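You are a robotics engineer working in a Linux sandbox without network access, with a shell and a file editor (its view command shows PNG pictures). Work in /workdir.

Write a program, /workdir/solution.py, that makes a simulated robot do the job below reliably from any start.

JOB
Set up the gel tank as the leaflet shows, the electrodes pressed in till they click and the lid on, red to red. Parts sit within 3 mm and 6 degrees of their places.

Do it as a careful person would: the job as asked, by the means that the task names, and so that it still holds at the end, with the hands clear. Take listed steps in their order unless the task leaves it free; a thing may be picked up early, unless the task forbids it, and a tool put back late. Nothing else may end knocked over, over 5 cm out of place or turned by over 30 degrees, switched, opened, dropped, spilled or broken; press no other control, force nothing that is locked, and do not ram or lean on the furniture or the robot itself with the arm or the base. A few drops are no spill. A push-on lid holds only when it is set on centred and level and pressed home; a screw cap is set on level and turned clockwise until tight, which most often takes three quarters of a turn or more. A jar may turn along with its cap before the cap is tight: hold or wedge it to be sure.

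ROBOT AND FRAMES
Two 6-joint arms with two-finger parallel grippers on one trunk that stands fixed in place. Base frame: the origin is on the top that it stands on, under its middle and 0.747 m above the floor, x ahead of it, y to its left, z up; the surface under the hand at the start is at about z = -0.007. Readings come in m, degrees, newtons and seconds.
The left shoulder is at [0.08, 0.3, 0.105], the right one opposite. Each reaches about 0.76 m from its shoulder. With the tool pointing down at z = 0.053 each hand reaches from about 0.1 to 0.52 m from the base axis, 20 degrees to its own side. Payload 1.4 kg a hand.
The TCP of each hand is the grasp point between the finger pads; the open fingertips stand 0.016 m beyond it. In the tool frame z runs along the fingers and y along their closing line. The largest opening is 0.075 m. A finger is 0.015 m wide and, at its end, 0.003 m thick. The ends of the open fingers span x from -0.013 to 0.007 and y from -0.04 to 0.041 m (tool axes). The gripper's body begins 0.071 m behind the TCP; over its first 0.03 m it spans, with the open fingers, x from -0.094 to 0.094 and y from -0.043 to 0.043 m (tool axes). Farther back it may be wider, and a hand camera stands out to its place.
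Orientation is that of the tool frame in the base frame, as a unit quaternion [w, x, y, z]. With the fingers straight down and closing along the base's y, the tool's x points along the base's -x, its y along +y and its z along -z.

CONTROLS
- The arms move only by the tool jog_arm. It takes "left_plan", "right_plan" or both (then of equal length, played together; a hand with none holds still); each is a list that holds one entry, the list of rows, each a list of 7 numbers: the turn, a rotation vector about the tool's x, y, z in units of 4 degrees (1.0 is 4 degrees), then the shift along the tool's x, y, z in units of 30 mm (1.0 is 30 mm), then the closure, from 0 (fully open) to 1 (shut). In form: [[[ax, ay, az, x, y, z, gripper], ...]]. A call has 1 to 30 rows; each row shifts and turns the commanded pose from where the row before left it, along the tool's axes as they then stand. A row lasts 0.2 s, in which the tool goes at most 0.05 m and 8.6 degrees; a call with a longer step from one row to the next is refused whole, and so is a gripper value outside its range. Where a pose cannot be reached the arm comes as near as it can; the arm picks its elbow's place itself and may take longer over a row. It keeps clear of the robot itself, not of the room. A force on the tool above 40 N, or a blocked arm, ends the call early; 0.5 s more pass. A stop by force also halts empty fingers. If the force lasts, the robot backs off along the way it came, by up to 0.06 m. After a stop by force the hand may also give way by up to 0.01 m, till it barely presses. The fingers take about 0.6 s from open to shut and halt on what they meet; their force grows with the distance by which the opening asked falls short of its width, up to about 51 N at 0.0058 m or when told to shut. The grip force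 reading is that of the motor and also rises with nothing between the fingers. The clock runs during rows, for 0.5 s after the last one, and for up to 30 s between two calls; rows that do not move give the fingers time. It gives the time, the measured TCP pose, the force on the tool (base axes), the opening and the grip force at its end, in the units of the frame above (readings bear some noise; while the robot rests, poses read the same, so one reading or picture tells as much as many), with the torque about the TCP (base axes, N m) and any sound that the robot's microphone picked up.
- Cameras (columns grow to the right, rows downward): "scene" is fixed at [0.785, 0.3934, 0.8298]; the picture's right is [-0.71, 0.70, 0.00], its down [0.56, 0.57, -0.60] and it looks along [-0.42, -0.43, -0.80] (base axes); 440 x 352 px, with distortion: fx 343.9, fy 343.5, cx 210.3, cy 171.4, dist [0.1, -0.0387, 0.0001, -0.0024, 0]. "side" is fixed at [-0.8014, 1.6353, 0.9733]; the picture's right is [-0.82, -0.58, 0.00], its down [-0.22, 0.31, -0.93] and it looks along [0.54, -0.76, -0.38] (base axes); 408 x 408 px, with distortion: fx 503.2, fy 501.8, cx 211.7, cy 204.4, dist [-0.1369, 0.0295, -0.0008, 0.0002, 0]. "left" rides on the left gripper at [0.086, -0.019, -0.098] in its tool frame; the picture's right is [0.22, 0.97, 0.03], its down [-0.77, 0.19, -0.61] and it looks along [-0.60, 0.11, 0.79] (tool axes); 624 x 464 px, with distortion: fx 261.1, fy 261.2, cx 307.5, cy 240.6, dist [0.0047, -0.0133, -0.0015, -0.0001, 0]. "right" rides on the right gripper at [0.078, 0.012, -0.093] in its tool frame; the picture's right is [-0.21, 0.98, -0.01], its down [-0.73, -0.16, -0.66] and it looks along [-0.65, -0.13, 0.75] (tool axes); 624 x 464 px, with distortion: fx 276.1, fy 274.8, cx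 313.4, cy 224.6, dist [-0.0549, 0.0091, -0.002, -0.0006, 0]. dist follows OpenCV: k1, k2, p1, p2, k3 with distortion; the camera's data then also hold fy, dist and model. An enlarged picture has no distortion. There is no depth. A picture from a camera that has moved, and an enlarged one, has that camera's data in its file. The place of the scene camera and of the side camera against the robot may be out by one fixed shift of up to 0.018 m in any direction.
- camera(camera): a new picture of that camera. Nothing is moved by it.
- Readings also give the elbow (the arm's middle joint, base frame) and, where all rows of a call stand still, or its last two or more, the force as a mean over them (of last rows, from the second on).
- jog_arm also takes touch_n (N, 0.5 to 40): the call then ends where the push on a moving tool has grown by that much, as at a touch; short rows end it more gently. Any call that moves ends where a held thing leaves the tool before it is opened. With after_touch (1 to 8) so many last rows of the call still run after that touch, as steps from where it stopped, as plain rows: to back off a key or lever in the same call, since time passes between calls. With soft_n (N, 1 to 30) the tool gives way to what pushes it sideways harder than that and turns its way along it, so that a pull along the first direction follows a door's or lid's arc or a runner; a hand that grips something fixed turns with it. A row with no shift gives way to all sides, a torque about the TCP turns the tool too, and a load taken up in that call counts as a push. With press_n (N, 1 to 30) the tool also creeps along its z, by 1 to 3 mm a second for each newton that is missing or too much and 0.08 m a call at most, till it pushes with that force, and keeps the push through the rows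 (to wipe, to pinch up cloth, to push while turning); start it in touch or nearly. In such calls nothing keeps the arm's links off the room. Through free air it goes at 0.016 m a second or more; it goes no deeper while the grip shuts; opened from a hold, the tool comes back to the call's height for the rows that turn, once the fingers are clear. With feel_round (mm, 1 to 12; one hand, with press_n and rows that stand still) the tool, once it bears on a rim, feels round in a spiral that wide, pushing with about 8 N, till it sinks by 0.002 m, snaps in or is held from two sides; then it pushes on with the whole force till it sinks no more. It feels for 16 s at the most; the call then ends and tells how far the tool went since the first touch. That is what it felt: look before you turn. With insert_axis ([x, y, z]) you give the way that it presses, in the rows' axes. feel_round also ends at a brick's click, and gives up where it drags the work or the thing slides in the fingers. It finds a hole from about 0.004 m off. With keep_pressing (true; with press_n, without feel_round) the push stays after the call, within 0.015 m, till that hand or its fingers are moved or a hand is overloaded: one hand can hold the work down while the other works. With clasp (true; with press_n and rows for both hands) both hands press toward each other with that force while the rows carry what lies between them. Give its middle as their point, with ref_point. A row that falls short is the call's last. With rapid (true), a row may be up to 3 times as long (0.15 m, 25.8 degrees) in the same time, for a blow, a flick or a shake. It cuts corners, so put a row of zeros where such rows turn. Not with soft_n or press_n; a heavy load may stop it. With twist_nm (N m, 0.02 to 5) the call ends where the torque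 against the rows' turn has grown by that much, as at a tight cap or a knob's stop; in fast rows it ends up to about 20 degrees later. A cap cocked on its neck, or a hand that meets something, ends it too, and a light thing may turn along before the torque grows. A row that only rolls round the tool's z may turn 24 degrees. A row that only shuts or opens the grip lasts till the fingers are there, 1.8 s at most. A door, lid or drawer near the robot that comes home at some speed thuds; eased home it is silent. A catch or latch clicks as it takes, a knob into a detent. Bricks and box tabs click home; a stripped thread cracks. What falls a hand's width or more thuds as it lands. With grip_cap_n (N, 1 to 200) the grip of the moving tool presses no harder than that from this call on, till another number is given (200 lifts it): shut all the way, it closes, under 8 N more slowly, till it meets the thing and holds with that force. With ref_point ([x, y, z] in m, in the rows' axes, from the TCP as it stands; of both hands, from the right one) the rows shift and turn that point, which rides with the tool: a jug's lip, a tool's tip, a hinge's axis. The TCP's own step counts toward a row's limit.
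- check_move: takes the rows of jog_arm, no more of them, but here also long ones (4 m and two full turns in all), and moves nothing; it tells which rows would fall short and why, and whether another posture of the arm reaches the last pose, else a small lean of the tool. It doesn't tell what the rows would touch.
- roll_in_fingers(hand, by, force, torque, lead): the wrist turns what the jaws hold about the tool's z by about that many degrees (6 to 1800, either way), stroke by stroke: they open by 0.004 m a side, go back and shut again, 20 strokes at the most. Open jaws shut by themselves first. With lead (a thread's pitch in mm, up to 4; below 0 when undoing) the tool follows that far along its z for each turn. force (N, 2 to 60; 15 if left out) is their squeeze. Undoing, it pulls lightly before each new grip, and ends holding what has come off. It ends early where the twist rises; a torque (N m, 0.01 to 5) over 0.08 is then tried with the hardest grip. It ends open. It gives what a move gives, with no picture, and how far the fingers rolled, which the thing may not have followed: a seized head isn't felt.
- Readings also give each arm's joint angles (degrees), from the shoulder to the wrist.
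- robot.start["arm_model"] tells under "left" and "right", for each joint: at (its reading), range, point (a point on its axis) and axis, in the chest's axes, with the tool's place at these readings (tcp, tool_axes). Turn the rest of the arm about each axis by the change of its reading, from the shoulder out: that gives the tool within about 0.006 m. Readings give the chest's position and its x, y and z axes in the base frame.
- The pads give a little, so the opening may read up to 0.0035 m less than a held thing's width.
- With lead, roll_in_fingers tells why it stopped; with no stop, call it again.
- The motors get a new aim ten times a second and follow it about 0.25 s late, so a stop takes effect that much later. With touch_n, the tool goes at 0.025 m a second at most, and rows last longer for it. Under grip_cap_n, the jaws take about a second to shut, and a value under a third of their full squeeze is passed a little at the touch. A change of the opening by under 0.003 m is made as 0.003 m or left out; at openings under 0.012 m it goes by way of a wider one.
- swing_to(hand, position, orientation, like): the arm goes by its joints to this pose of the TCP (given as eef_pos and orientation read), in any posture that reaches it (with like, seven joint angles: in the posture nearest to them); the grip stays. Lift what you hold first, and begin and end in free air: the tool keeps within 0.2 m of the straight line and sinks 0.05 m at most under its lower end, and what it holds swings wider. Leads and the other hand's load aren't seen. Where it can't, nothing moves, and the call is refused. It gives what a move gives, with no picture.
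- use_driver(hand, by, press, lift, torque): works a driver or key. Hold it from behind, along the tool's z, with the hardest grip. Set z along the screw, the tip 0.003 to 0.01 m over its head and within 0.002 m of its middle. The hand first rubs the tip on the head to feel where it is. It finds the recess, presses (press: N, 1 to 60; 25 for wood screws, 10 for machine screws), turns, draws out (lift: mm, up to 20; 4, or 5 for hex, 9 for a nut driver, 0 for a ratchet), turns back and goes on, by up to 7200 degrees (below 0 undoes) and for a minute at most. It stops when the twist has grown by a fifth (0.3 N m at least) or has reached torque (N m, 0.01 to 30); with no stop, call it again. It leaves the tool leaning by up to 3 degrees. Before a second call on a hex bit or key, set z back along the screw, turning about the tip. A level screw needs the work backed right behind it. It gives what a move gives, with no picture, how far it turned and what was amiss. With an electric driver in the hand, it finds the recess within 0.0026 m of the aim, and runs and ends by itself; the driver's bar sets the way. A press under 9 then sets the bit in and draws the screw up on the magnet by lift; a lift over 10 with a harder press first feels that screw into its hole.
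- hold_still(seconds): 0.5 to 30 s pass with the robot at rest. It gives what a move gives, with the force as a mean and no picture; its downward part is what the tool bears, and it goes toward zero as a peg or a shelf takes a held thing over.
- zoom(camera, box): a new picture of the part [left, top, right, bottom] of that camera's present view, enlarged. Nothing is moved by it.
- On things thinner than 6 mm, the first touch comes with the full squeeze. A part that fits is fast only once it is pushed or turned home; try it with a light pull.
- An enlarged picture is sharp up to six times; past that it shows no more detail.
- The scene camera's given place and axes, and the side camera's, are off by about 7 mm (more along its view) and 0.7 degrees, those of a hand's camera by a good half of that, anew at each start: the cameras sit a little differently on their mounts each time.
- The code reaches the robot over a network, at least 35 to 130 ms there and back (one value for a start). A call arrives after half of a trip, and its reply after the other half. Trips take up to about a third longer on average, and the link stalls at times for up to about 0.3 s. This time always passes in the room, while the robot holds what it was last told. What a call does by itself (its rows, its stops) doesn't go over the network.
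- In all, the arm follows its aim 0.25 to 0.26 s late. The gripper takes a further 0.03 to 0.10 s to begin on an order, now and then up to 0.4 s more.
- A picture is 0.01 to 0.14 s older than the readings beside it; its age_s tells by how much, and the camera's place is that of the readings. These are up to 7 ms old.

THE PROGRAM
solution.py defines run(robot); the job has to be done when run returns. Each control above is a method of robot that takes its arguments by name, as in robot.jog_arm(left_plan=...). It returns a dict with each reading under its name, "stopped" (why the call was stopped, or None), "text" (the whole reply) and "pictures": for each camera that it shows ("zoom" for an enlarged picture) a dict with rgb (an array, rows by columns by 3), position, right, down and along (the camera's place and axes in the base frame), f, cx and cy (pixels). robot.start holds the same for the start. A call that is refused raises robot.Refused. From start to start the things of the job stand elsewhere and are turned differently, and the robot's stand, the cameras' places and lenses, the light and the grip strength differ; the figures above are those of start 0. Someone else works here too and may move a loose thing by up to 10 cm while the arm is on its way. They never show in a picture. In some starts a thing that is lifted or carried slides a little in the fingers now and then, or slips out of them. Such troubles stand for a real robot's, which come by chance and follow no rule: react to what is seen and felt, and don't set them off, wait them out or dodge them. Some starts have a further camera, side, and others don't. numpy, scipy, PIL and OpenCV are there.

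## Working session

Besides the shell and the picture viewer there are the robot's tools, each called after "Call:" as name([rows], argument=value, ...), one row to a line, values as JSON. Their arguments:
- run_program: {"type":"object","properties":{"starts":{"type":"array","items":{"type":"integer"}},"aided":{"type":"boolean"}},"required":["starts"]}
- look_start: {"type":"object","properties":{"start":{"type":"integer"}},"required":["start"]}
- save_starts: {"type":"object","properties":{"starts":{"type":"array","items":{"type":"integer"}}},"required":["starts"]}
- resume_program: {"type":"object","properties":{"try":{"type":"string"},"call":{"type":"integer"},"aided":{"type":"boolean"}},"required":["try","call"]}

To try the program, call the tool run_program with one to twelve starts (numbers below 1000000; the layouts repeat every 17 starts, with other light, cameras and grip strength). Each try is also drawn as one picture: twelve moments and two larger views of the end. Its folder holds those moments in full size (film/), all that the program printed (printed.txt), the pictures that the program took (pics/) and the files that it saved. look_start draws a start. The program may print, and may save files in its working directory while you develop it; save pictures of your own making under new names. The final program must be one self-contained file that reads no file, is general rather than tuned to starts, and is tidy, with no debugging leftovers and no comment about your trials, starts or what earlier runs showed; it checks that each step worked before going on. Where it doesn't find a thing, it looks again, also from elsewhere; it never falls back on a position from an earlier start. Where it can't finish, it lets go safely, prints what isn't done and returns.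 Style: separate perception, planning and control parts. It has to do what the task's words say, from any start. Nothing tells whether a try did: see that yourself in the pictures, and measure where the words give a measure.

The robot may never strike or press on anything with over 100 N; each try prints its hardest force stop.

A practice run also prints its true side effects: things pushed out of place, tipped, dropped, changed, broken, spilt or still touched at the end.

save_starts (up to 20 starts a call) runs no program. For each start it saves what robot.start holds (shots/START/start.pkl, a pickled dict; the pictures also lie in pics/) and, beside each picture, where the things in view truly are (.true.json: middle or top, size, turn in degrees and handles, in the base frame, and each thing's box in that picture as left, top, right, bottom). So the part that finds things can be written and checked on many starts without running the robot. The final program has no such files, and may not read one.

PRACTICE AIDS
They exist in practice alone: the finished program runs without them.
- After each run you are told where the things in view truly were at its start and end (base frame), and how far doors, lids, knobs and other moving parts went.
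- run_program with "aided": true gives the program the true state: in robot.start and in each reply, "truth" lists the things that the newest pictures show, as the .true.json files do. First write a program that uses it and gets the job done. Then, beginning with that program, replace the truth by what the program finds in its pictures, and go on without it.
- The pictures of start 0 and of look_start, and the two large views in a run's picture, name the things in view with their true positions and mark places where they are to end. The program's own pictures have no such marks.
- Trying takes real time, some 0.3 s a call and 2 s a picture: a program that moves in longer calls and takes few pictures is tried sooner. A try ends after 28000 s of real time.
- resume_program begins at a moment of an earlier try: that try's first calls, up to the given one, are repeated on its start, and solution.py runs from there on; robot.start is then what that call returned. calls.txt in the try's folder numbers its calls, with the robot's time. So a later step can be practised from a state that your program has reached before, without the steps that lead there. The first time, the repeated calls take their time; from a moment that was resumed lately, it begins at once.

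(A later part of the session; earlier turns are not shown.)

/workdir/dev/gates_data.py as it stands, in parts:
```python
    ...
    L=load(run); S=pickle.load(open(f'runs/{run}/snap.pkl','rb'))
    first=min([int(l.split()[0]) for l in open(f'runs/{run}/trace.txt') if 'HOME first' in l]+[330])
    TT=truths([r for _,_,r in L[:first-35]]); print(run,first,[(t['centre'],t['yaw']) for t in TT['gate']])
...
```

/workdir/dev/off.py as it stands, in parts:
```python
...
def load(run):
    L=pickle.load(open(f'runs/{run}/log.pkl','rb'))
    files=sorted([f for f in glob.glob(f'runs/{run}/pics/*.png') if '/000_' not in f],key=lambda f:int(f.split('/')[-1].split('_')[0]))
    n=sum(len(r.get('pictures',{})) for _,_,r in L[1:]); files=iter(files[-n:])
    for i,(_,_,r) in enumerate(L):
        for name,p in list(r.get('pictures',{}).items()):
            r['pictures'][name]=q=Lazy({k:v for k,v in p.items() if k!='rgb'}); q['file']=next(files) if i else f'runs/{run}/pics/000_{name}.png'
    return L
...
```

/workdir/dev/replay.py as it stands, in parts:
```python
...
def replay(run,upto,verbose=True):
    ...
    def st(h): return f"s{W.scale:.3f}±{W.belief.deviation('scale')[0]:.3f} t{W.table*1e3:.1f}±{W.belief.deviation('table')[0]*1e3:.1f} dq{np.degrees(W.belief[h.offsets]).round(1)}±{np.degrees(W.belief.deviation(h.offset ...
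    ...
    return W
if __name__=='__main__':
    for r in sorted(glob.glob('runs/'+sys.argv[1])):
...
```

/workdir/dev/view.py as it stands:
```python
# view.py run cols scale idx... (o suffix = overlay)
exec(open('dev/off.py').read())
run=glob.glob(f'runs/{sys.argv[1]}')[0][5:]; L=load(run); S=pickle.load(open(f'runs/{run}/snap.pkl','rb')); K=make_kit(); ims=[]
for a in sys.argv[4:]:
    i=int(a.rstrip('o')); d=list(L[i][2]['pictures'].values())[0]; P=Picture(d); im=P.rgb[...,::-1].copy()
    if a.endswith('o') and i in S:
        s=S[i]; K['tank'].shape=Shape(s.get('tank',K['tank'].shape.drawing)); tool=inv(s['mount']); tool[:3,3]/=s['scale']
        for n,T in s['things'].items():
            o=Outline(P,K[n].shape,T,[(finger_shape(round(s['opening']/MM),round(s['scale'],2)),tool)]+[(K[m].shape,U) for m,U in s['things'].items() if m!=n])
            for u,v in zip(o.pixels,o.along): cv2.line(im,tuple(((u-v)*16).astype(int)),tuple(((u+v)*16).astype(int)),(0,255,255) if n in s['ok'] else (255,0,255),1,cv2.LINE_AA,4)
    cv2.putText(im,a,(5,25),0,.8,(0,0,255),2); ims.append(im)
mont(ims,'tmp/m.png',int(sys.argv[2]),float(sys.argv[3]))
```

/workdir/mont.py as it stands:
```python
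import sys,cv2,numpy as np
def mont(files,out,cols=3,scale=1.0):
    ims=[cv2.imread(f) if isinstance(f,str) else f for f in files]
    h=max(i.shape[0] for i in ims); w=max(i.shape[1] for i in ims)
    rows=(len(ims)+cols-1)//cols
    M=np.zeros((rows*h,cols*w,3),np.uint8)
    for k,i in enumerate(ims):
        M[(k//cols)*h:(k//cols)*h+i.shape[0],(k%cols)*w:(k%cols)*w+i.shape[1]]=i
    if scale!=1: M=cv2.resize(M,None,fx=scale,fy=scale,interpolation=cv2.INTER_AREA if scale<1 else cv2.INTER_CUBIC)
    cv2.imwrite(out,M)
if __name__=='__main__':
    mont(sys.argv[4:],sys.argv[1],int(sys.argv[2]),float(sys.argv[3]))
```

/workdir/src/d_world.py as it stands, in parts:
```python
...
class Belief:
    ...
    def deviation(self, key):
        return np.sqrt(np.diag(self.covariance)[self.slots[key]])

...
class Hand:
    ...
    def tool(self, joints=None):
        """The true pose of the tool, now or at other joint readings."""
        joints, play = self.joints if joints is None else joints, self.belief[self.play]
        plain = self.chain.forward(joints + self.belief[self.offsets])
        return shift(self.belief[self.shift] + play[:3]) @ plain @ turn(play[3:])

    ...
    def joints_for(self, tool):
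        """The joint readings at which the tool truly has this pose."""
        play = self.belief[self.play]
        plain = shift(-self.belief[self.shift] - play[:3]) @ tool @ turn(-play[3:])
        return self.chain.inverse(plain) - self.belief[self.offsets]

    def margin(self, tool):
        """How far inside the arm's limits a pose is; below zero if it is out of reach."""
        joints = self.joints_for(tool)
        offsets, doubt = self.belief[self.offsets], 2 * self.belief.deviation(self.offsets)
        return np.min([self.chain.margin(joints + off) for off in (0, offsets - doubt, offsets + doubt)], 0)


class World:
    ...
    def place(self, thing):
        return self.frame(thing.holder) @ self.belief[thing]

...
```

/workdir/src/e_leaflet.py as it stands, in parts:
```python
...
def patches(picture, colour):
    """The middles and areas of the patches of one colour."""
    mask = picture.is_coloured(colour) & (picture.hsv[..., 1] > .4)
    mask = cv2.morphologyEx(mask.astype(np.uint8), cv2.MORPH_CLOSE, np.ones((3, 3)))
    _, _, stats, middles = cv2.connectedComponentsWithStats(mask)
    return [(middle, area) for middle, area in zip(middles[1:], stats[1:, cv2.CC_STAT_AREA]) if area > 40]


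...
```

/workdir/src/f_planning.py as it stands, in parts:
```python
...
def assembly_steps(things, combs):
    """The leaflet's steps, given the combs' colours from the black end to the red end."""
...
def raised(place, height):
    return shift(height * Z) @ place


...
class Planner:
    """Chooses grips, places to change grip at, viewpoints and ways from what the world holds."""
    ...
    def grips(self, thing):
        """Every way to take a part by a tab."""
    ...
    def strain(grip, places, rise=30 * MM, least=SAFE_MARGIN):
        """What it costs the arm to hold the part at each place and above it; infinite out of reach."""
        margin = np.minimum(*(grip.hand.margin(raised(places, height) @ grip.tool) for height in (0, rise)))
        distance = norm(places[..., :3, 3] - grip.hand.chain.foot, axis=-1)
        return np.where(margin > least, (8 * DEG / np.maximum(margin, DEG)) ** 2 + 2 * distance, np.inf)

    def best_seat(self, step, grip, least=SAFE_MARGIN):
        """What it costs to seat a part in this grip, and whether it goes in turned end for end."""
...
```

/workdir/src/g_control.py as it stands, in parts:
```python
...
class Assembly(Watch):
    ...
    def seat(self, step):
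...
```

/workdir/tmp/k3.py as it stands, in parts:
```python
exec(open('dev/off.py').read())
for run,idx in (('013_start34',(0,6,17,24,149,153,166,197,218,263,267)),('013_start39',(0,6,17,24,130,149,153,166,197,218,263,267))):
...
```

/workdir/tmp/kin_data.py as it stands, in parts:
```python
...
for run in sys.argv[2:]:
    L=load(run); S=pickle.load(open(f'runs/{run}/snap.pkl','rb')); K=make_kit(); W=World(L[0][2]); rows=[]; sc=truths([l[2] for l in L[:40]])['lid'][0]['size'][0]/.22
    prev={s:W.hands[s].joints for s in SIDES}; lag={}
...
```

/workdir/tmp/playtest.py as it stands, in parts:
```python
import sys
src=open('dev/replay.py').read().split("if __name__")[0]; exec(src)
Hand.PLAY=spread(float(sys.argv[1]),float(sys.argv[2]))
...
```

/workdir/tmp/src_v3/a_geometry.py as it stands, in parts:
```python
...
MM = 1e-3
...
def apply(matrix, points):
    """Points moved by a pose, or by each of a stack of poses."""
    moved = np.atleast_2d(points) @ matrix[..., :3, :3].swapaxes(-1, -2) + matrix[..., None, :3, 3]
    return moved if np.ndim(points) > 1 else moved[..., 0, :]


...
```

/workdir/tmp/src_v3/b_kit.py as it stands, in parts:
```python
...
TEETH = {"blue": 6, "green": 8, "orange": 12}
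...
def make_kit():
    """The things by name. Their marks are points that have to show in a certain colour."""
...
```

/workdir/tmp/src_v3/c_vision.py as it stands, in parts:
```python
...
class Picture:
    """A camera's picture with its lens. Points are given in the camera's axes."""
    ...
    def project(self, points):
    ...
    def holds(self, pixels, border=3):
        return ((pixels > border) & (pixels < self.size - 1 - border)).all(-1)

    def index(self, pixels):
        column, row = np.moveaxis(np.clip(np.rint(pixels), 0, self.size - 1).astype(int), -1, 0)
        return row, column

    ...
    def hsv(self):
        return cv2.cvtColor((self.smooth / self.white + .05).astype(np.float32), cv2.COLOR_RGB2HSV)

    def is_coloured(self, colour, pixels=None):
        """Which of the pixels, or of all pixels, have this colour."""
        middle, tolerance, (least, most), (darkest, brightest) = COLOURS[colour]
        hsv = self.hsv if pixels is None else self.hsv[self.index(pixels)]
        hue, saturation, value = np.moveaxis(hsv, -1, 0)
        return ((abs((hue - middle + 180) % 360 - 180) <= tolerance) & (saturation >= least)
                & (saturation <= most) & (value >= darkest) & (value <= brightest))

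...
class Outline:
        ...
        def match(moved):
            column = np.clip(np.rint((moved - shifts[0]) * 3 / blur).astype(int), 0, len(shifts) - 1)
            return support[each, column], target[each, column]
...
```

View /workdir/tmp/m1.png

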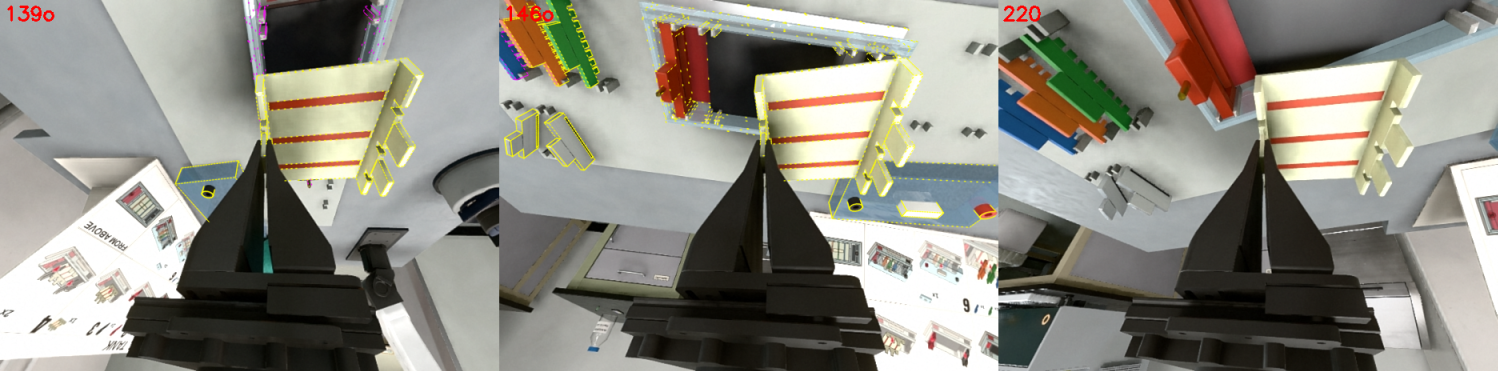

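```bash
cd /workdir; export OMP_NUM_THREADS=1; cat > tmp/c1.py <<'E'
exec(open('dev/off.py').read())
run='019_start44'; L=load(run); S=pickle.load(open(f'runs/{run}/snap.pkl','rb')); K=make_kit()
for i in (360,390,393,394,403,404):
    j=i if L[i][0]=='camera' else i-1
    W0=Picture(list(L[j][2]['pictures'].values())[0]); P=Picture(list(L[i][2]['pictures'].values())[0],W0.white)
    for c,p in K['lid'].marks.items():
        px=P.project(apply(S[i]['things']['lid'],p*MM)); px=px[P.holds(px)]
        print(i,c,len(px),P.is_coloured(c,px).mean().round(2),np.median(P.hsv[P.index(px)],0).round(2),np.median(P.rgb[P.index(px)],0),P.white.round())
E
python3 tmp/c1.py; grep -n "230.\]" runs/019_start41/trace.txt | head -4 | cut -c1-60
```

```text
360 tinted 8 1.0 [210.02   0.26   0.86] [130.5 174.5 191.5] [229. 253. 240.]
360 red 6 1.0 [354.     0.46   1.15] [254.  144.5 149. ] [229. 253. 240.]
390 tinted 8 1.0 [203.55   0.28   0.91] [148.  181.  190.5] [246. 240. 223.]
390 red 14 0.43 [350.39   0.25   1.08] [255.  184.  180.5] [246. 240. 223.]
393 tinted 8 0.88 [206.91   0.24   0.92] [143.5 167.  179. ] [228. 222. 207.]
393 red 14 0.29 [4.41 0.24 1.17] [255. 191. 174.] [228. 222. 207.]
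394 tinted 8 0.88 [203.08   0.28   0.91] [139.  169.  179.5] [228. 222. 207.]
394 red 14 0.0 [351.39   0.21   1.17] [255.  193.  187.5] [228. 222. 207.]
403 tinted 8 0.88 [206.78   0.26   0.96] [135.5 158.5 171. ] [209. 201. 187.]
403 red 14 1.0 [3.26 0.35 1.27] [255.  161.5 146. ] [209. 201. 187.]
404 tinted 8 0.75 [203.12   0.29   1.09] [147. 181. 194.] [209. 201. 187.]
404 red 14 0.0 [349.93   0.22   1.27] [255. 190. 184.] [209. 201. 187.]
41:33   move l 13 [350. 250. 230.] err [-0.5 -2.3 -1.5  0.2 
42:38   move l 9 [350. 120. 230.] err [ 0.7  3.2 -0.7  0.1  
44:44   move r 15 [ 350. -100.  230.] err [-1.8 -1.3  1.  -0
46:50   move l 8 [350. 380. 230.] err [-0.9 -1.2  0.9 -0.1  
```

```bash
cd /workdir && export OMP_NUM_THREADS=1; python3 dev/view.py 019_start44 3 .8 393 394 404 && cp tmp/m.png tmp/m1.png; python3 dev/view.py 019_start41 3 .8 34 36 48; python3 -c "
import cv2,numpy as np
cv2.imwrite('tmp/m.png',np.vstack([cv2.imread('tmp/m1.png'),cv2.imread('tmp/m.png')]))"
cat > tmp/c2.py <<'E'
exec(open('dev/off.py').read())
for run in sorted(glob.glob('runs/019*')):
    L=load(run[5:]); i=[int(l.split()[0]) for l in open(run+'/trace.txt') if '[350. 250. 230.]' in l][0]+1
    W0=Picture(list(L[i][2]['pictures'].values())[0]); P=Picture(L[i+2][2]['pictures']['zoom'],W0.white)
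    print(run,W0.white.round(),{c:[(*m.round().astype(int).tolist(),int(a)) for m,a in sorted(patches(P,c),key=lambda p:-p[1])[:4]] for c in TEETH})
E
python3 tmp/c2.py
```

```text
runs/019_start40 [164. 159. 150.] {'blue': [(443, 199, 712), (103, 104, 120), (331, 264, 55)], 'green': [(539, 46, 2556), (421, 182, 798), (478, 16, 435), (369, 275, 50)], 'orange': [(398, 165, 991), (72, 78, 372), (181, 270, 252), (408, 285, 90)]}
runs/019_start41 [198. 190. 181.] {'blue': [(530, 234, 632), (37, 399, 195), (438, 310, 48)], 'green': [(505, 229, 139), (518, 210, 76)], 'orange': [(495, 200, 73)]}
runs/019_start42 [169. 161. 154.] {'blue': [(442, 227, 814), (127, 159, 142), (336, 294, 88)], 'green': [(420, 212, 809), (372, 303, 70)], 'orange': [(396, 197, 956), (101, 138, 236), (410, 312, 94)]}
runs/019_start43 [147. 157. 142.] {'blue': [(110, 33, 7797), (426, 225, 699), (144, 237, 85), (344, 309, 61)], 'green': [(402, 216, 635)], 'orange': [(378, 209, 735), (119, 226, 153), (415, 309, 62)]}
runs/019_start44 [242. 259. 241.] {'blue': [(469, 134, 1372), (76, 116, 120), (344, 242, 107)], 'green': [(440, 117, 814)], 'orange': [(405, 106, 1534), (43, 99, 167), (442, 251, 163)]}
runs/019_start47 [223. 235. 221.] {'blue': [(478, 286, 504)], 'green': [(457, 273, 348)], 'orange': [(437, 260, 609), (164, 216, 166)]}
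runs/019_start48 [175. 178. 171.] {'blue': [(19, 74, 1417), (355, 290, 426), (81, 264, 76), (547, 211, 56)], 'green': [(334, 281, 362)], 'orange': [(314, 270, 538), (55, 249, 103)]}
runs/019_start49 [194. 193. 182.] {'blue': [(100, 147, 614), (397, 354, 283), (25, 135, 172), (73, 137, 57)], 'green': [(383, 344, 258)], 'orange': [(367, 335, 359), (159, 297, 121)]}
runs/019_start50 [207. 206. 203.] {'blue': [(335, 261, 460), (28, 70, 233), (7, 65, 191), (100, 89, 99)], 'green': [(315, 251, 433)], 'orange': [(294, 241, 608), (33, 221, 154), (322, 332, 49)]}
```

View /workdir/tmp/m.png

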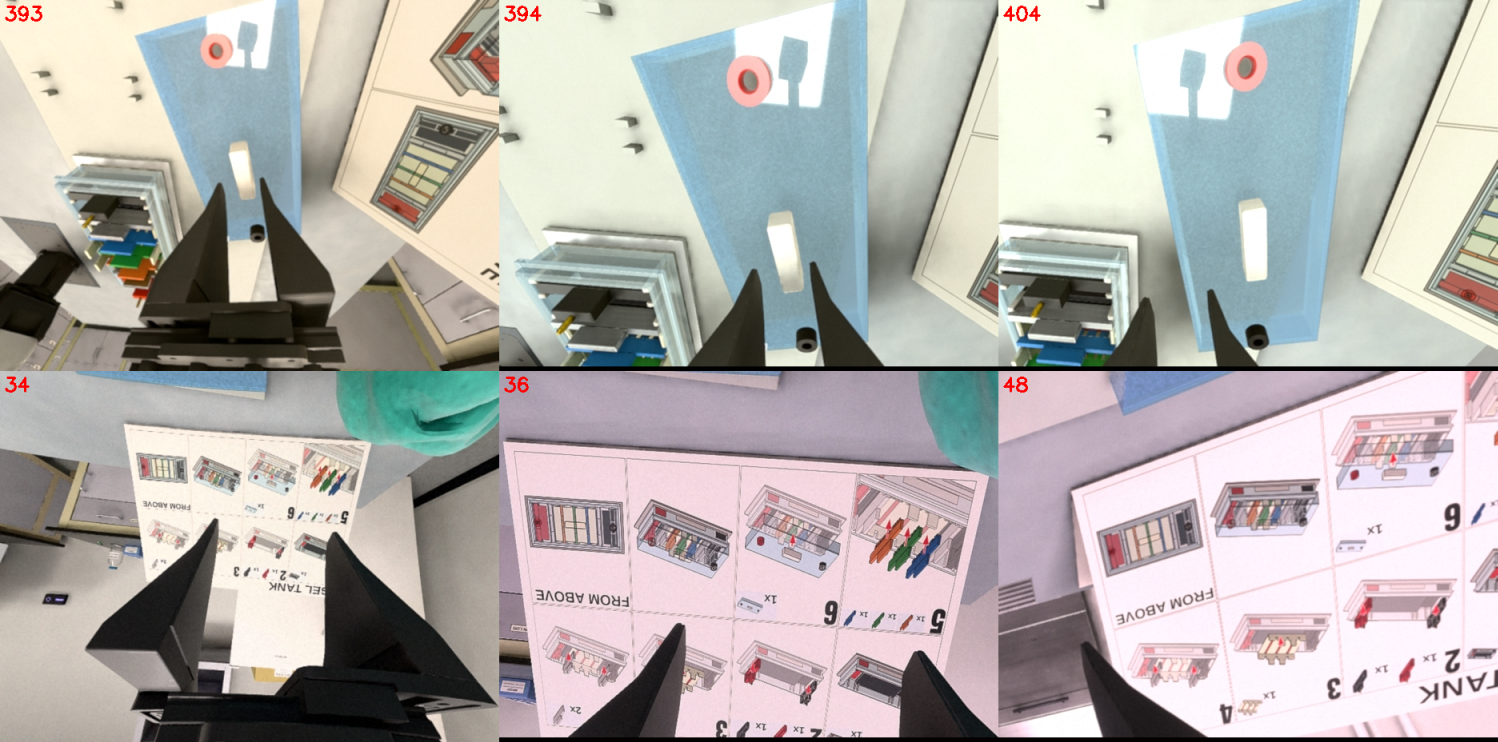

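```bash
cd /workdir && cat > tmp/f1.py <<'E'
import re,glob,numpy as np
for f in sorted(glob.glob('runs/01[39]*/trace.txt')):
    E=[];F=[];I=[]
    for l in open(f):
        m=re.match(r'(\d+)\s+move \w \d+ \[(.*?)\] err \[(.*?)\] f \[(.*?)\] (.*)',l)
        if m:
            e=np.array(m[3].split(),float)[:3]; fo=np.array(m[4].split(','),float); z=float(m[2].split()[2])
            if z>100: E.append(np.linalg.norm(e)); F.append(np.linalg.norm(fo)); I.append(m[1])
    print(f[5:16],len(E),'err',np.percentile(E,[50,95,100]).round(1),I[np.argmax(E)],'force',np.percentile(F,[50,95,100]).round(1),I[np.argmax(F)])
E
python3 tmp/f1.py; for r in 42 43 47 48 49 50; do echo == $r; grep -E "BLOCKED|PUT|!|forget|HOME.*comb|HOME lid|HOME.*gate" runs/019_start$r/trace.txt | cut -c1-62; done
```

```text
013_start34 81 err [1.8 4.2 5.2] 433 force [1.7 3.9 5.5] 234
013_start35 37 err [2.  3.9 5.1] 5 force [1.4 2.2 2.2] 58
013_start36 69 err [2.  4.1 4.9] 36 force [1.3 2.8 6.1] 340
013_start37 40 err [1.8 3.7 4.1] 31 force [1.3 2.5 4.9] 36
013_start38 40 err [2.1 3.7 4.9] 32 force [1.5 3.3 3.7] 69
013_start39 88 err [1.6 3.2 5.9] 213 force [1.5 3.  5.2] 2
013_start45 113 err [1.3 3.3 5. ] 36 force [1.4 3.5 7.1] 28
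013_start46 80 err [1.6 4.1 5.9] 214 force [1.4 3.1 6.5] 33
019_start40 56 err [1.7 3.5 4.7] 24 force [1.5 2.6 5.8] 34
019_start41 40 err [1.9 3.3 3.8] 7 force [1.4 2.5 3.7] 1
019_start42 74 err [2.  5.7 7.8] 119 force [1.5 2.9 7.9] 375
019_start43 81 err [2.  4.3 4.9] 191 force [1.5 2.9 5.8] 44
019_start44 123 err [2.6 4.8 6.2] 446 force [1.5 3.  4.3] 361
019_start47 81 err [1.6 3.4 4.8] 54 force [1.4 2.9 5. ] 111
019_start48 80 err [1.8 4.4 5.4] 135 force [1.3 3.2 5.2] 193
019_start49 87 err [2.1 4.8 6. ] 429 force [1.6 3.4 5. ] 389
019_start50 81 err [1.5 3.6 4.7] 159 force [1.4 2.9 5.5] 87
== 42
198 HOME first gate [-1.1  0.   1.8 -0.3 -0.1 -0.1] scale 0.95
232 HOME second gate [ 0.1 -0.7  1.  -0.3 -0.1  0.2] scale 0.9
268 HOME blue comb [ 0.7  0.4  2.2 -0.1 -0.1  0. ] scale 0.958
301 HOME green comb [-0.1 -0.4  2.  -0.  -0.5 -0. ] scale 0.95
339 HOME orange comb [ 0.4 -0.8  2.6 -0.2 -0.2  0.1] scale 0.9
365 PUT lid [412.  15.  -1.] 111
407 HOME lid [-1.5 -0.6 -1.4 -0.4  0.4  0.1] scale 0.957
== 43
60 PUT red electrode [ 325. -288.   -0.] -85
219 HOME first gate [ 0.3  0.4  0.5  0.2  0.  -0.1] scale 0.94
259 HOME second gate [ 0.  -0.   1.1  0.3  0.  -0.1] scale 0.9
292 HOME blue comb [ 0.8  1.5  1.9 -0.  -0.2  0.1] scale 0.941
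329 HOME green comb [-0.2  0.9  1.5  0.2  0.1 -0.1] scale 0.94
369 HOME orange comb [ 0.5 -0.4  2.2 -0.3 -0.2  0.2] scale 0.9
390 PUT lid [394.  -9.  -1.] 110
432 HOME lid [-0.8 -0.9 -1.4 -0.4  0.5  0. ] scale 0.940
== 47
187 HOME first gate [-0.8  0.8  0.9  0.  -0.  -0.1] scale 0.97
222 HOME second gate [ 1.1  0.1  0.9 -0.  -0.  -0.1] scale 0.9
255 HOME blue comb [ 0.7 -0.   2.2 -0.3 -0.1 -0.1] scale 0.970
295 HOME green comb [-0.5 -0.2  2.5  0.4  0.  -0.3] scale 0.97
329 HOME orange comb [ 0.3 -0.4  2.5 -0.3 -0.4 -0.2] scale 0.9
349 PUT lid [415.  -2.   1.] 107
393 HOME lid [-1.9 -1.  -1.  -0.1  0.4 -0.1] scale 0.969
== 48
187 HOME first gate [ 0.4  0.1  0.9 -0.2 -0.  -0.4] scale 0.93
220 HOME second gate [-0.3  0.4  1.1 -0.  -0.1 -0.1] scale 0.9
254 HOME blue comb [-0.4  0.3  1.7  0.1  0.  -0.1] scale 0.932
289 HOME green comb [-0.5 -0.6  2.   0.1 -0.1  0. ] scale 0.93
320 HOME orange comb [-0.4  0.3  2.4 -0.   0.  -0.1] scale 0.9
345 PUT lid [ 373. -235.    7.] 88
379 HOME lid [-1.1 -1.2 -1.  -0.4  0.3 -0.1] scale 0.931
== 49
62 PUT red electrode [304.  80.  -5.] -103
233 HOME first gate [-0.4 -1.2  2.9 -0.3 -0.   0.1] scale 0.97
265 HOME second gate [ 0.8  1.1  3.8  0.4  0.  -0. ] scale 0.9
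298 HOME blue comb [ 1.   0.6  3.4 -0.2 -0.   0.1] scale 0.973
332 HOME green comb [ 1.3  1.   4.2 -0.5 -0.5  0.3] scale 0.97
379 HOME orange comb [1.1 0.4 4.  0.  0.  0.1] scale 0.972
426 HOME lid [-0.2 -1.3 -1.4 -0.2  0.5 -0.2] scale 0.972
== 50
190 HOME first gate [ 0.6  0.1  0.7 -0.2 -0.1  0. ] scale 0.98
226 HOME second gate [-0.   0.   1.2  0.   0.2  0. ] scale 0.9
260 HOME blue comb [ 0.4 -0.7  2.2 -0.3 -0.1  0.1] scale 0.981
295 HOME green comb [ 0.3 -0.6  2.4 -0.2 -0.2 -0. ] scale 0.98
335 HOME orange comb [1.4 0.1 4.1 0.  0.1 0.3] scale 0.981
356 PUT lid [ 354. -251.    5.] 87
397 HOME lid [-0.1 -0.2 -0.9 -0.2  0.   0.1] scale 0.981
```

```bash
cd /workdir && export OMP_NUM_THREADS=1; grep -E "TAKE red|PUT red" runs/019_start43/trace.txt runs/019_start49/trace.txt runs/013_start34/trace.txt; cat > tmp/p3.py <<'E'
import sys,io,contextlib
src=open('dev/replay.py').read().split("if __name__")[0]; exec(src)
for run in ('019_start43','019_start49','013_start34'):
    up=min([int(l.split()[0]) for l in open(f'runs/{run}/trace.txt') if ' 230.]' in l])
    with contextlib.redirect_stdout(io.StringIO()): W=replay(run,up,False)
    P=Planner(W); st=assembly_steps(W.things,list(TEETH))[0]; th=st.thing
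    print(run,{s:(np.degrees(W.belief[h.offsets]).round(1),np.degrees(W.belief.deviation(h.offsets))[3].round(1)) for s,h in W.hands.items()},np.degrees(W.hands['left'].chain.low).round(),np.degrees(W.hands['left'].chain.high).round())
    rows=[]
    for g in P.grips(th):
        m=[np.degrees(g.hand.margin(raised(p,h)@g.tool)) for p,hs in((W.place(th),(0,.03)),(P.seat(st),(0,.045)),(P.seat(st,True),(0,.045))) for h in hs]
        rows.append((min(m[0],m[1],max(min(m[2:4]),min(m[4:]))),g.hand.side,round(np.degrees(np.arcsin(g.tool[2,0]))),np.round(m),np.degrees(g.hand.joints_for(raised(W.place(th),.03)@g.tool)).round(),round(g.cost+float(P.strain(g,W.place(th)))+P.best_seat(st,g)[0],1)))
    for r in sorted(rows,key=lambda r:-r[0])[:5]: print('  ',*r[1:])
E
python3 tmp/p3.py
```

```text
runs/019_start43/trace.txt:39 TAKE red electrode right lean 0 open 23 [245.  50.  -0.]
runs/019_start43/trace.txt:60 PUT red electrode [ 325. -288.   -0.] -85
runs/019_start43/trace.txt:68 TAKE red electrode right lean 0 open 23 [ 328. -289.    2.]
runs/019_start49/trace.txt:45 TAKE red electrode left lean 0 open 24 [280. 137.  -2.]
runs/019_start49/trace.txt:62 PUT red electrode [304.  80.  -5.] -103
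runs/019_start49/trace.txt:71 TAKE red electrode right lean 0 open 24 [304.  79.  -0.]
runs/013_start34/trace.txt:38 TAKE red electrode right lean -18 open 23 [269. 111.  10.]
runs/013_start34/trace.txt:56 PUT red electrode [ 324. -194.    2.] 97
runs/013_start34/trace.txt:64 TAKE red electrode right lean 0 open 23 [ 324. -195.    5.]
019_start43 {'left': (array([ 0.3,  0.1,  0.1,  4.6,  0.1, -0.7]), np.float64(0.7)), 'right': (array([-0. , -0.2,  0.1,  0.6, -1. ,  0.8]), np.float64(0.7))} [-148.  -88.    2.  -88.    2. -118.] [173. 118. 175.  88. 178. 118.]
   right -30 [ 34.  31.  30.  39. -55. -55.] [ 70.  18.  95.  52. 117.  58.] inf
   right -24 [ 31.  29.  35.  34. -54. -54.] [ 67.  21.  90.  56. 111.  57.] 103.4
   right -18 [ 29.  25.  40.  30. -53. -53.] [ 65.  24.  85.  61. 106.  55.] 58.3
   right -12 [ 27.  21.  36.  25. -52. -52.] [ 62.  27.  80.  66. 100.  54.] 23.0
   right -6 [ 22.  16.  31.  20. -50. -50.] [60. 31. 75. 70. 95. 52.] 10.0
019_start49 {'left': (array([ 0.2, -0. ,  0. ,  1.6,  0.2, -2.5]), np.float64(0.8)), 'right': (array([ 0.1,  0.1,  0. ,  1. , -0.6,  1.5]), np.float64(0.7))} [-148.  -88.    2.  -88.    2. -118.] [173. 118. 175.  88. 178. 118.]
   right -30 [ 17.  13.  39.  39. -40. -40.] [ 69.  41.  60.  63. 116.  57.] inf
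   right -24 [ 13.   9.  44.  34. -37. -37.] [ 67.  45.  51.  70. 111.  56.] inf
   left 30 [  5.   5.  16.  11. -23. -27.] [  63.  -16.  139.   45.  117. -109.] 86.8
   right -18 [  9.   4.  40.  30. -35. -35.] [ 65.  51.  40.  78. 105.  55.] 56.7
   left 18 [ 13.   7. -18. -22.  12.   3.] [25. 22. 94. 78. 80. 34.] 34.2
013_start34 {'left': (array([ 0.4, -0.2, -0.1, -0.5,  2.4, -0.8]), np.float64(0.8)), 'right': (array([ 0. ,  0.3, -0.5, -6.5, -0.6, -2.1]), np.float64(0.7))} [-148.  -88.    2.  -88.    2. -118.] [173. 118. 175.  88. 178. 118.]
   right -30 [ 20.  17. -46. -46.  47.  40.] [ 66.  37.  67.  66. 116.  57.] inf
   right -24 [ 16.  13. -44. -44.  44.  34.] [ 64.  41.  59.  73. 110.  56.] inf
   right -18 [ 12.   7. -42. -42.  38.  27.] [ 62.  47.  49.  81. 105.  55.] 62.2
   left 30 [  7.   7. -22. -27.  13.   8.] [  65.  -12.  136.   47.  116. -109.] 106.0
   left 24 [  4.   4. -20. -24.  11.   5.] [  61.  -11.  132.   50.  109. -112.] 44.0
```

```bash
cd /workdir && wc -l src/*.py && cat src/a_geometry.py src/b_kit.py
```

```text
  149 src/a_geometry.py
  237 src/b_kit.py
  328 src/c_vision.py
  389 src/d_world.py
   26 src/e_leaflet.py
  286 src/f_planning.py
  417 src/g_control.py
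 1832 total
"""Sets up the gel tank as its leaflet shows: electrodes, tray, gates, combs and lid.

Perception fits solid models of the kit to the hand cameras' pictures and keeps one belief about
where the parts are and how the arms' readings err. Planning picks an arm, a grip and a way for
each part. Control carries that out, looks at the result and tries again where it has to.

Poses are 4 x 4 matrices. Units are metres and radians, but the models are drawn in millimetres.
"""
import itertools
from contextlib import suppress
from dataclasses import dataclass, field
from functools import cached_property, lru_cache, partial

import cv2
import numpy as np
from numpy.linalg import inv, norm
from scipy.linalg import block_diag
from scipy.spatial import ConvexHull, cKDTree
from scipy.spatial.transform import Rotation

# ==================================================================================================
# Geometry
# ==================================================================================================

MM = 1e-3
DEG = np.pi / 180
X, Y, Z = np.eye(3)
BOTH = (-1, 1)
SIDES = ("left", "right")


def rot(vector):
    return cv2.Rodrigues(np.asarray(vector, float))[0]


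def about(axis, angles):
    """The rotations about one axis by each of some angles."""
    cross, angles = np.cross(np.eye(3), axis), np.asarray(angles)[..., None, None]
    return np.eye(3) + np.sin(angles) * cross + (1 - np.cos(angles)) * (cross @ cross)


def rotvec(rotation):
    return Rotation.from_matrix(rotation).as_rotvec()


def pose(rotation=np.eye(3), position=(0, 0, 0)):
    """A pose, or a stack of them for a stack of rotations."""
    matrix = np.zeros((*np.shape(rotation)[:-2], 4, 4))
    matrix[..., :3, :3], matrix[..., :3, 3], matrix[..., 3, 3] = rotation, position, 1
    return matrix


def shift(vector):
    return pose(position=vector)


def turn(vector):
    return pose(rot(vector))


def rescaled(place, factor):
    """A pose, or a stack of them, with its distance from the origin multiplied by a factor."""
    return pose(place[..., :3, :3], place[..., :3, 3] * factor)


def twist(step):
    """The pose made of a shift (first three numbers) and a rotation vector (last three)."""
    return pose(rot(step[3:]), step[:3])


def between(start, end):
    """The twist that leads from one pose to another, in the axes of the first."""
    step = inv(start) @ end
    return np.r_[step[:3, 3], rotvec(step[:3, :3])]


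def apply(matrix, points):
    """Points moved by a pose, or by each of a stack of poses."""
    moved = np.atleast_2d(points) @ matrix[..., :3, :3].swapaxes(-1, -2) + matrix[..., None, :3, 3]
    return moved if np.ndim(points) > 1 else moved[..., 0, :]


def unit(vectors):
    return vectors / np.maximum(norm(vectors, axis=-1, keepdims=True), 1e-12)


def bearing(vectors):
    return np.arctan2(vectors[..., 1], vectors[..., 0])


def wrapped(angle):
    return (angle + np.pi) % (2 * np.pi) - np.pi


def spread(millimetres, degrees):
    """The covariance of a twist from its standard deviations (one for all axes, or three)."""
    return np.diag(np.r_[np.ones(3) * millimetres * MM, np.ones(3) * degrees * DEG] ** 2)


class Chain:
    """An arm's kinematics: a turret, three joints that pitch, one that yaws and one that rolls."""

    JOINTS = [0, 1, 3, 4, 5, 6]

    def __init__(self, model, chest):
        self.at = np.radians(model["at"])[self.JOINTS]
        self.low, self.high = np.radians(model["range"])[self.JOINTS].T
        self.points = np.array(model["point"])[self.JOINTS] + chest
        self.axes = unit(np.array(model["axis"])[self.JOINTS])
        tool_axes = Rotation.from_matrix(np.transpose(model["tool_axes"])).as_matrix()
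        self.home = pose(tool_axes, np.add(model["tcp"], chest))
        self.foot = self.points[0] * [1, 1, 0]
        self.wrist = self.points[5] + self.axes[5] * ((self.points[4] - self.points[5]) @ self.axes[5])
        self.wrist_in_tool = apply(inv(self.home), self.wrist)
        self.plane = np.cross(self.axes[1], Z) + 1j * Z

    def forward(self, joints):
        result = np.eye(4)
        for point, axis, angle in zip(self.points, self.axes, joints - self.at):
            rotation = rot(axis * angle)
            result = result @ pose(rotation, point - rotation @ point)
        return result @ self.home

    def inverse(self, tool):
        """Joint angles for a pose, or for a stack. Places in the arm's plane are complex numbers."""
        _, across, _, _, yaw_axis, roll_axis = self.axes
        wrist = apply(tool, self.wrist_in_tool) - self.foot
        turret = wrapped(bearing(wrist) - bearing(self.wrist - self.foot))
        rest = about(Z, -turret) @ tool[..., :3, :3] @ self.home[:3, :3].T
        pointing = rest @ roll_axis
        yaw = np.arcsin(np.clip(pointing @ across, -1, 1)) - np.arcsin(across @ roll_axis)
        yaw *= np.sign(np.linalg.det([across, yaw_axis, roll_axis]))
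        pitch = np.angle((roll_axis @ self.plane) / (pointing @ self.plane))
        upper, lower = np.diff(self.points[1:4], axis=0) @ self.plane
        end = ((about(Z, -turret) @ wrist[..., None])[..., 0] + self.foot - self.points[1]) @ self.plane
        end -= np.exp(-1j * pitch) * ((self.wrist - self.points[3]) @ self.plane)
        cosine = (abs(end) ** 2 - abs(upper) ** 2 - abs(lower) ** 2) / (2 * abs(upper * lower))
        elbow = np.arccos(np.clip(cosine, -1, 1)) - np.angle(upper / lower)
        shoulder = np.angle((upper + lower * np.exp(-1j * elbow)) / end)
        rolled = (about(across, pitch) @ about(yaw_axis, yaw)).swapaxes(-1, -2) @ rest @ yaw_axis
        roll = np.arctan2(rolled @ np.cross(roll_axis, yaw_axis), rolled @ yaw_axis)
        angles = [turret * self.axes[0, 2], shoulder, elbow, pitch - shoulder - elbow, yaw, roll]
        return wrapped(self.at + np.stack(angles, -1))

    def margin(self, joints):
        """How far the joints are from their limits, and the elbow from being nearly straight."""
        upper, lower = np.diff(self.points[1:4], axis=0) @ self.plane
        bend = np.angle(upper / lower) + joints[..., 2] - self.at[2]
        return np.minimum(np.minimum(joints - self.low, self.high - joints).min(-1), (bend - 18 * DEG) / 2)


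# ==================================================================================================
# Models of the kit and of the hand
# ==================================================================================================

# Red, green, blue and opacity.
PAINTS = {
    "ground": (.66, .66, .66, 1), "grey": (.58, .58, .59, 1), "white": (.88, .87, .85, 1),
    "dark": (.2, .2, .23, 1), "black": (.12, .12, .12, 1), "red": (.75, .15, .13, 1),
    "gold": (.65, .45, .1, 1), "cream": (.8, .8, .64, 1), "blue": (.13, .3, .72, 1),
    "green": (.15, .55, .28, 1), "orange": (.85, .45, .12, 1), "glass": (.55, .68, .75, .45),
    "tinted": (.25, .42, .62, .75),
}
RGBA = np.array(list(PAINTS.values()))
TEETH = {"blue": 6, "green": 8, "orange": 12}


class Shape:
    """A union of painted convex solids, each given by its corners in millimetres."""

    SPACING = 2.5 * MM

    def __init__(self, solids):
        self.drawing = solids
        self.solids = [corners * MM for _, corners in solids]
        self.paint = np.array([list(PAINTS).index(paint) for paint, _ in solids])
        self.corners = np.concatenate(self.solids)
        self.low, self.high = self.corners.min(0), self.corners.max(0)
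        self.planes = [self._planes(corners) for corners in self.solids]
        self.faces = np.concatenate(self.planes)
        self.first_face = np.cumsum([0] + [len(planes) for planes in self.planes[:-1]])

    @staticmethod
    def _planes(corners):
        planes = ConvexHull(corners).equations
        return planes[np.unique(planes.round(6) + 0., axis=0, return_index=True)[1]]

    def gaps(self, points):
        """Roughly how far each point is from each solid; below zero inside it."""
        heights = points @ self.faces[:, :3].T + self.faces[:, 3]
        return np.maximum.reduceat(heights, self.first_face, axis=1)

    def paint_at(self, points):
        inside = self.gaps(points) < 0
        return np.where(inside.any(1), self.paint[inside.argmax(1)], -1)

    def hits(self, eye, rays):
        """At which multiple of each ray it enters each solid; infinite where it misses."""
        depth = -(self.faces[:, :3] @ eye + self.faces[:, 3]).astype(np.float32)
        slope = (self.faces[:, :3] @ rays.T).astype(np.float32)
        slope[slope == 0] = 1e-12
        crossing = depth[:, None] / slope
        enter = np.maximum.reduceat(np.where(slope < 0, crossing, 0), self.first_face)
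        leave = np.minimum.reduceat(np.where(slope > 0, crossing, np.inf), self.first_face)
        return np.where(enter < leave, enter, np.inf).T

    @cached_property
    def edges(self):
        """Each edge's two ends, the normals of its two faces and its paint."""
        found = []
        for corners, planes, paint in zip(self.solids, self.planes, self.paint):
            lies_on = abs(corners @ planes[:, :3].T + planes[:, 3]) < 1e-6
            for a, b in itertools.combinations(range(len(planes)), 2):
                ends = corners[lies_on[:, a] & lies_on[:, b]]
                if len(ends) == 2 and norm(ends[1] - ends[0]) > 1.5 * MM:
                    found.append((*ends, planes[a, :3], planes[b, :3], paint))
        return found

    @cached_property
    def samples(self):
        """Short pieces of the edges that can show: not buried, not on a flat seam, not doubled."""
        rows = []
        for start, end, first, second, paint in self.edges:
            length = norm(end - start)
            count = int(np.ceil(length / self.SPACING / max(1, length / .025) ** .5))
            rows += [(start + (end - start) * (i + .5) / count, (end - start) / length,
                      first, second, Z, length / count, first @ second > .8, paint)
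                     for i in range(count)]
        vectors = [(name, float, 3) for name in ("point", "tangent", "first", "second", "outward")]
        pieces = np.rec.array(rows, vectors + [("length", float), ("smooth", bool), ("paint", int)])
        ways = (pieces.first + pieces.second, pieces.first - pieces.second, pieces.second - pieces.first)
        around = np.array([self.paint_at(pieces.point + .04 * MM * way) for way in ways])
        clear, same = (around < 0) | (RGBA[around, 3] < 1), around == pieces.paint
        pieces.outward = unit((np.array(ways) * clear[..., None]).sum(0))
        keep = clear.any(0) & (pieces.smooth | same[0] | (same[1] == same[2]))
        for a, b in sorted(cKDTree(pieces.point).query_pairs(.15 * MM)):
            if keep[a] and keep[b]:
                keep[a if clear[1:, b].all() else b] = False
        return pieces[keep]


def block(x, y, z):
    """A box's corners; each extent is a pair, or a half width about zero."""
    spans = [(-span, span) if np.isscalar(span) else span for span in (x, y, z)]
    return np.array(list(itertools.product(*spans)), float)


def drum(x, radius, heights):
    angles = np.linspace(0, 2 * np.pi, 14, endpoint=False)
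    return np.array([[x + radius * np.cos(a), radius * np.sin(a), z] for z in heights for a in angles])


def mirrored(solids, *axes):
    """The solids together with their mirror images along the given axes."""
    for axis in axes:
        solids = solids + [(paint, corners * (1 - 2 * axis)) for paint, corners in solids]
    return solids


def tank_solids():
    ribs = [("white", block((x - 1.6, x + 1.6), (37.8, 42.3), (z, 49.6)))
            for x, z in ((52.5, 25.6), (62.8, 25.6), (84.5, 13.4), (99, 13.4))]
    return [
        ("black", block(116, 55.8, (0, 2.3))), ("grey", block(116, 55.8, (2.3, 10))),
        ("white", block(106.8, 48.4, (10, 13.4))), ("dark", block(64.3, 42.3, (13.4, 25.6))),
        ("red", block((66.5, 99.8), 37.3, (13.4, 13.5))),
        ("black", block((-99.8, -66.5), 37.3, (13.4, 13.5))),
        *mirrored([("glass", block(106.8, (42.3, 48.4), (13.4, 50))),
                   ("glass", block(110.8, (48.4, 52.4), (39.3, 43.8)))], Y),
        *mirrored([("glass", block((100.6, 106.8), 42.3, (13.4, 50))),
                   ("glass", block((106.8, 110.8), 48.4, (39.3, 43.8)))], X),
        *mirrored(ribs, X, Y),
    ]


def tray_solids():
    return [
        ("cream", block(50, 37.2, (2.8, 4.4))),
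        *[("red", block((x - 3, x + 3), 36, (4.4, 4.5))) for x in (-30, 0, 30)],
        *mirrored([("cream", block(50, (37.2, 41.3), (2.8, 14.4)))], Y),
        *mirrored([("cream", block((2.5, 27.5), (37.2, 41.3), (14.4, 22.7))),
                   ("cream", block((32.5, 50), (37.2, 41.3), (14.4, 22.7))),
                   ("cream", block((7.3, 22.7), (37.7, 40.9), (22.7, 43.7)))], X, Y),
    ]


def electrode_solids(paint):
    return [
        (paint, block(4.9, 41.5, (2.3, 8.3))), (paint, block(4.9, 41.5, (26.6, 34))),
        *mirrored([(paint, block(4.9, (32.1, 41.5), (8.3, 26.6)))], Y),
        (paint, block(4.9, 12.5, (34, 57.4))), ("gold", drum(0, 1.9, (57.4, 71))),
    ]


def gate_solids():
    return [("grey", block(3, 41.5, (2.1, 28))), ("grey", block(3, 17.7, (28, 45.4))),
            *mirrored([("black", block((3, 3.1), 36.1, (2.3, 5.4)))], X)]


def comb_solids(paint):
    pitch = 68 / TEETH[paint]
    teeth = [(paint, block(.8, (y + .17 * pitch, y + .83 * pitch), (0, 9)))
             for y in np.arange(TEETH[paint]) * pitch - 34]
    return [(paint, block(2, 41, (9, 24))), (paint, block(2, 17.6, (24, 39.7))), *teeth]


def lid_solids():
    return [("tinted", block(110, 52, (0, 35.2))), ("white", block(24.6, 6.9, (35.2, 54.2))),
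            ("red", drum(91, 9.1, (35.2, 48.5))), ("black", drum(-91, 9.1, (35.2, 48.5)))]


@lru_cache(None)
def finger_shape(opening, scale=1):
    """Both fingers in the tool's axes, opening millimetres apart, measured in the kit's scale."""
    tip, neck, root = (block(x, (opening / 2, opening / 2 + thickness), (z,)) / scale
                       for x, thickness, z in (((-7.3, 5.5), 2.7, 14.5), ((-27.6, 7.1), 7, -15.2),
                                               ((-55.2, 9.1), 21.7, -55)))
    return Shape(mirrored([("black", np.r_[tip, neck]), ("black", np.r_[neck, root])], Y))


PALM = Shape([("black", block((-94, 10), 65, (-110, -57)))])


@dataclass
class Tab:
    """A place to grip: the middle of its top, the axis to close along, and sizes in millimetres."""

    top: tuple
    closing: np.ndarray
    thickness: float
    depth: float
    slides: tuple = (0,)

    @property
    def middle(self):
        return self.top - self.depth / 2 * Z


@dataclass(eq=False)
class Thing:
    """A piece of the kit. Its origin is the middle of its underside; the tank's red end is at +x."""

    name: str
    shape: Shape
    marks: dict
    tabs: list = field(default_factory=list)
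    reversible: bool = True
    least_quality: float = .27
    holder: object = None
    seated: bool = False
    sightings: int = 0
    misses: int = 0
    last_viewpoint: np.ndarray = None

    @property
    def is_thin(self):
        return self.shape.high[0] < 10 * MM

    @property
    def is_drab(self):
        return set(self.marks) <= {"grey", "black"}


def make_kit():
    """The things by name. Their marks are points that have to show in a certain colour."""
    plate = block((0,), (-30, -15, 0, 15, 30), (14, 21))
    frame = np.r_[block((0,), (-36, -18, 0, 18, 36), (30,)), block((0,), 6, (42, 52))]
    things = [
        Thing("tank", Shape(tank_solids()), {"red": block((72, 82, 92), (-25, 0, 25), (13.5,))},
              reversible=False, least_quality=.3),
        Thing("tray", Shape(tray_solids()),
              {"red": block((-30, 0, 30), (-24, -8, 8, 24), (4.5,)),
               "cream": block((-42, -15, 15, 42), (-20, 0, 20), (4.5,))},
              [Tab((x, y, 43.7), Y, 3.6, 15) for x in (-15, 15) for y in (-39.3, 39.3)]),
        Thing("lid", Shape(lid_solids()),
              {"tinted": block((-65, -45, 45, 65), 30, (35,)), "red": drum(91, 6, (44,))},
              [Tab((0, 0, 54.2), Y, 14, 15), Tab((0, 0, 54.2), X, 50, 15)], reversible=False),
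    ]
    things += [Thing(f"{paint} electrode", Shape(electrode_solids(paint)), {paint: frame},
                     [Tab((0, 0, 57.4), X, 10, 20)], least_quality=.38) for paint in ("red", "black")]
    things += [Thing(f"{paint} comb", Shape(comb_solids(paint)), {paint: plate},
                     [Tab((0, 0, 39.7), X, 4, 14, (0, -8, 8))]) for paint in TEETH]
    things += [Thing(f"{which} gate", Shape(gate_solids()), {"grey": plate},
                     [Tab((0, 0, 45.7), X, 6, 16, (0, -8, 8))], least_quality=.34)
               for which in ("first", "second")]
    return {thing.name: thing for thing in things}
```

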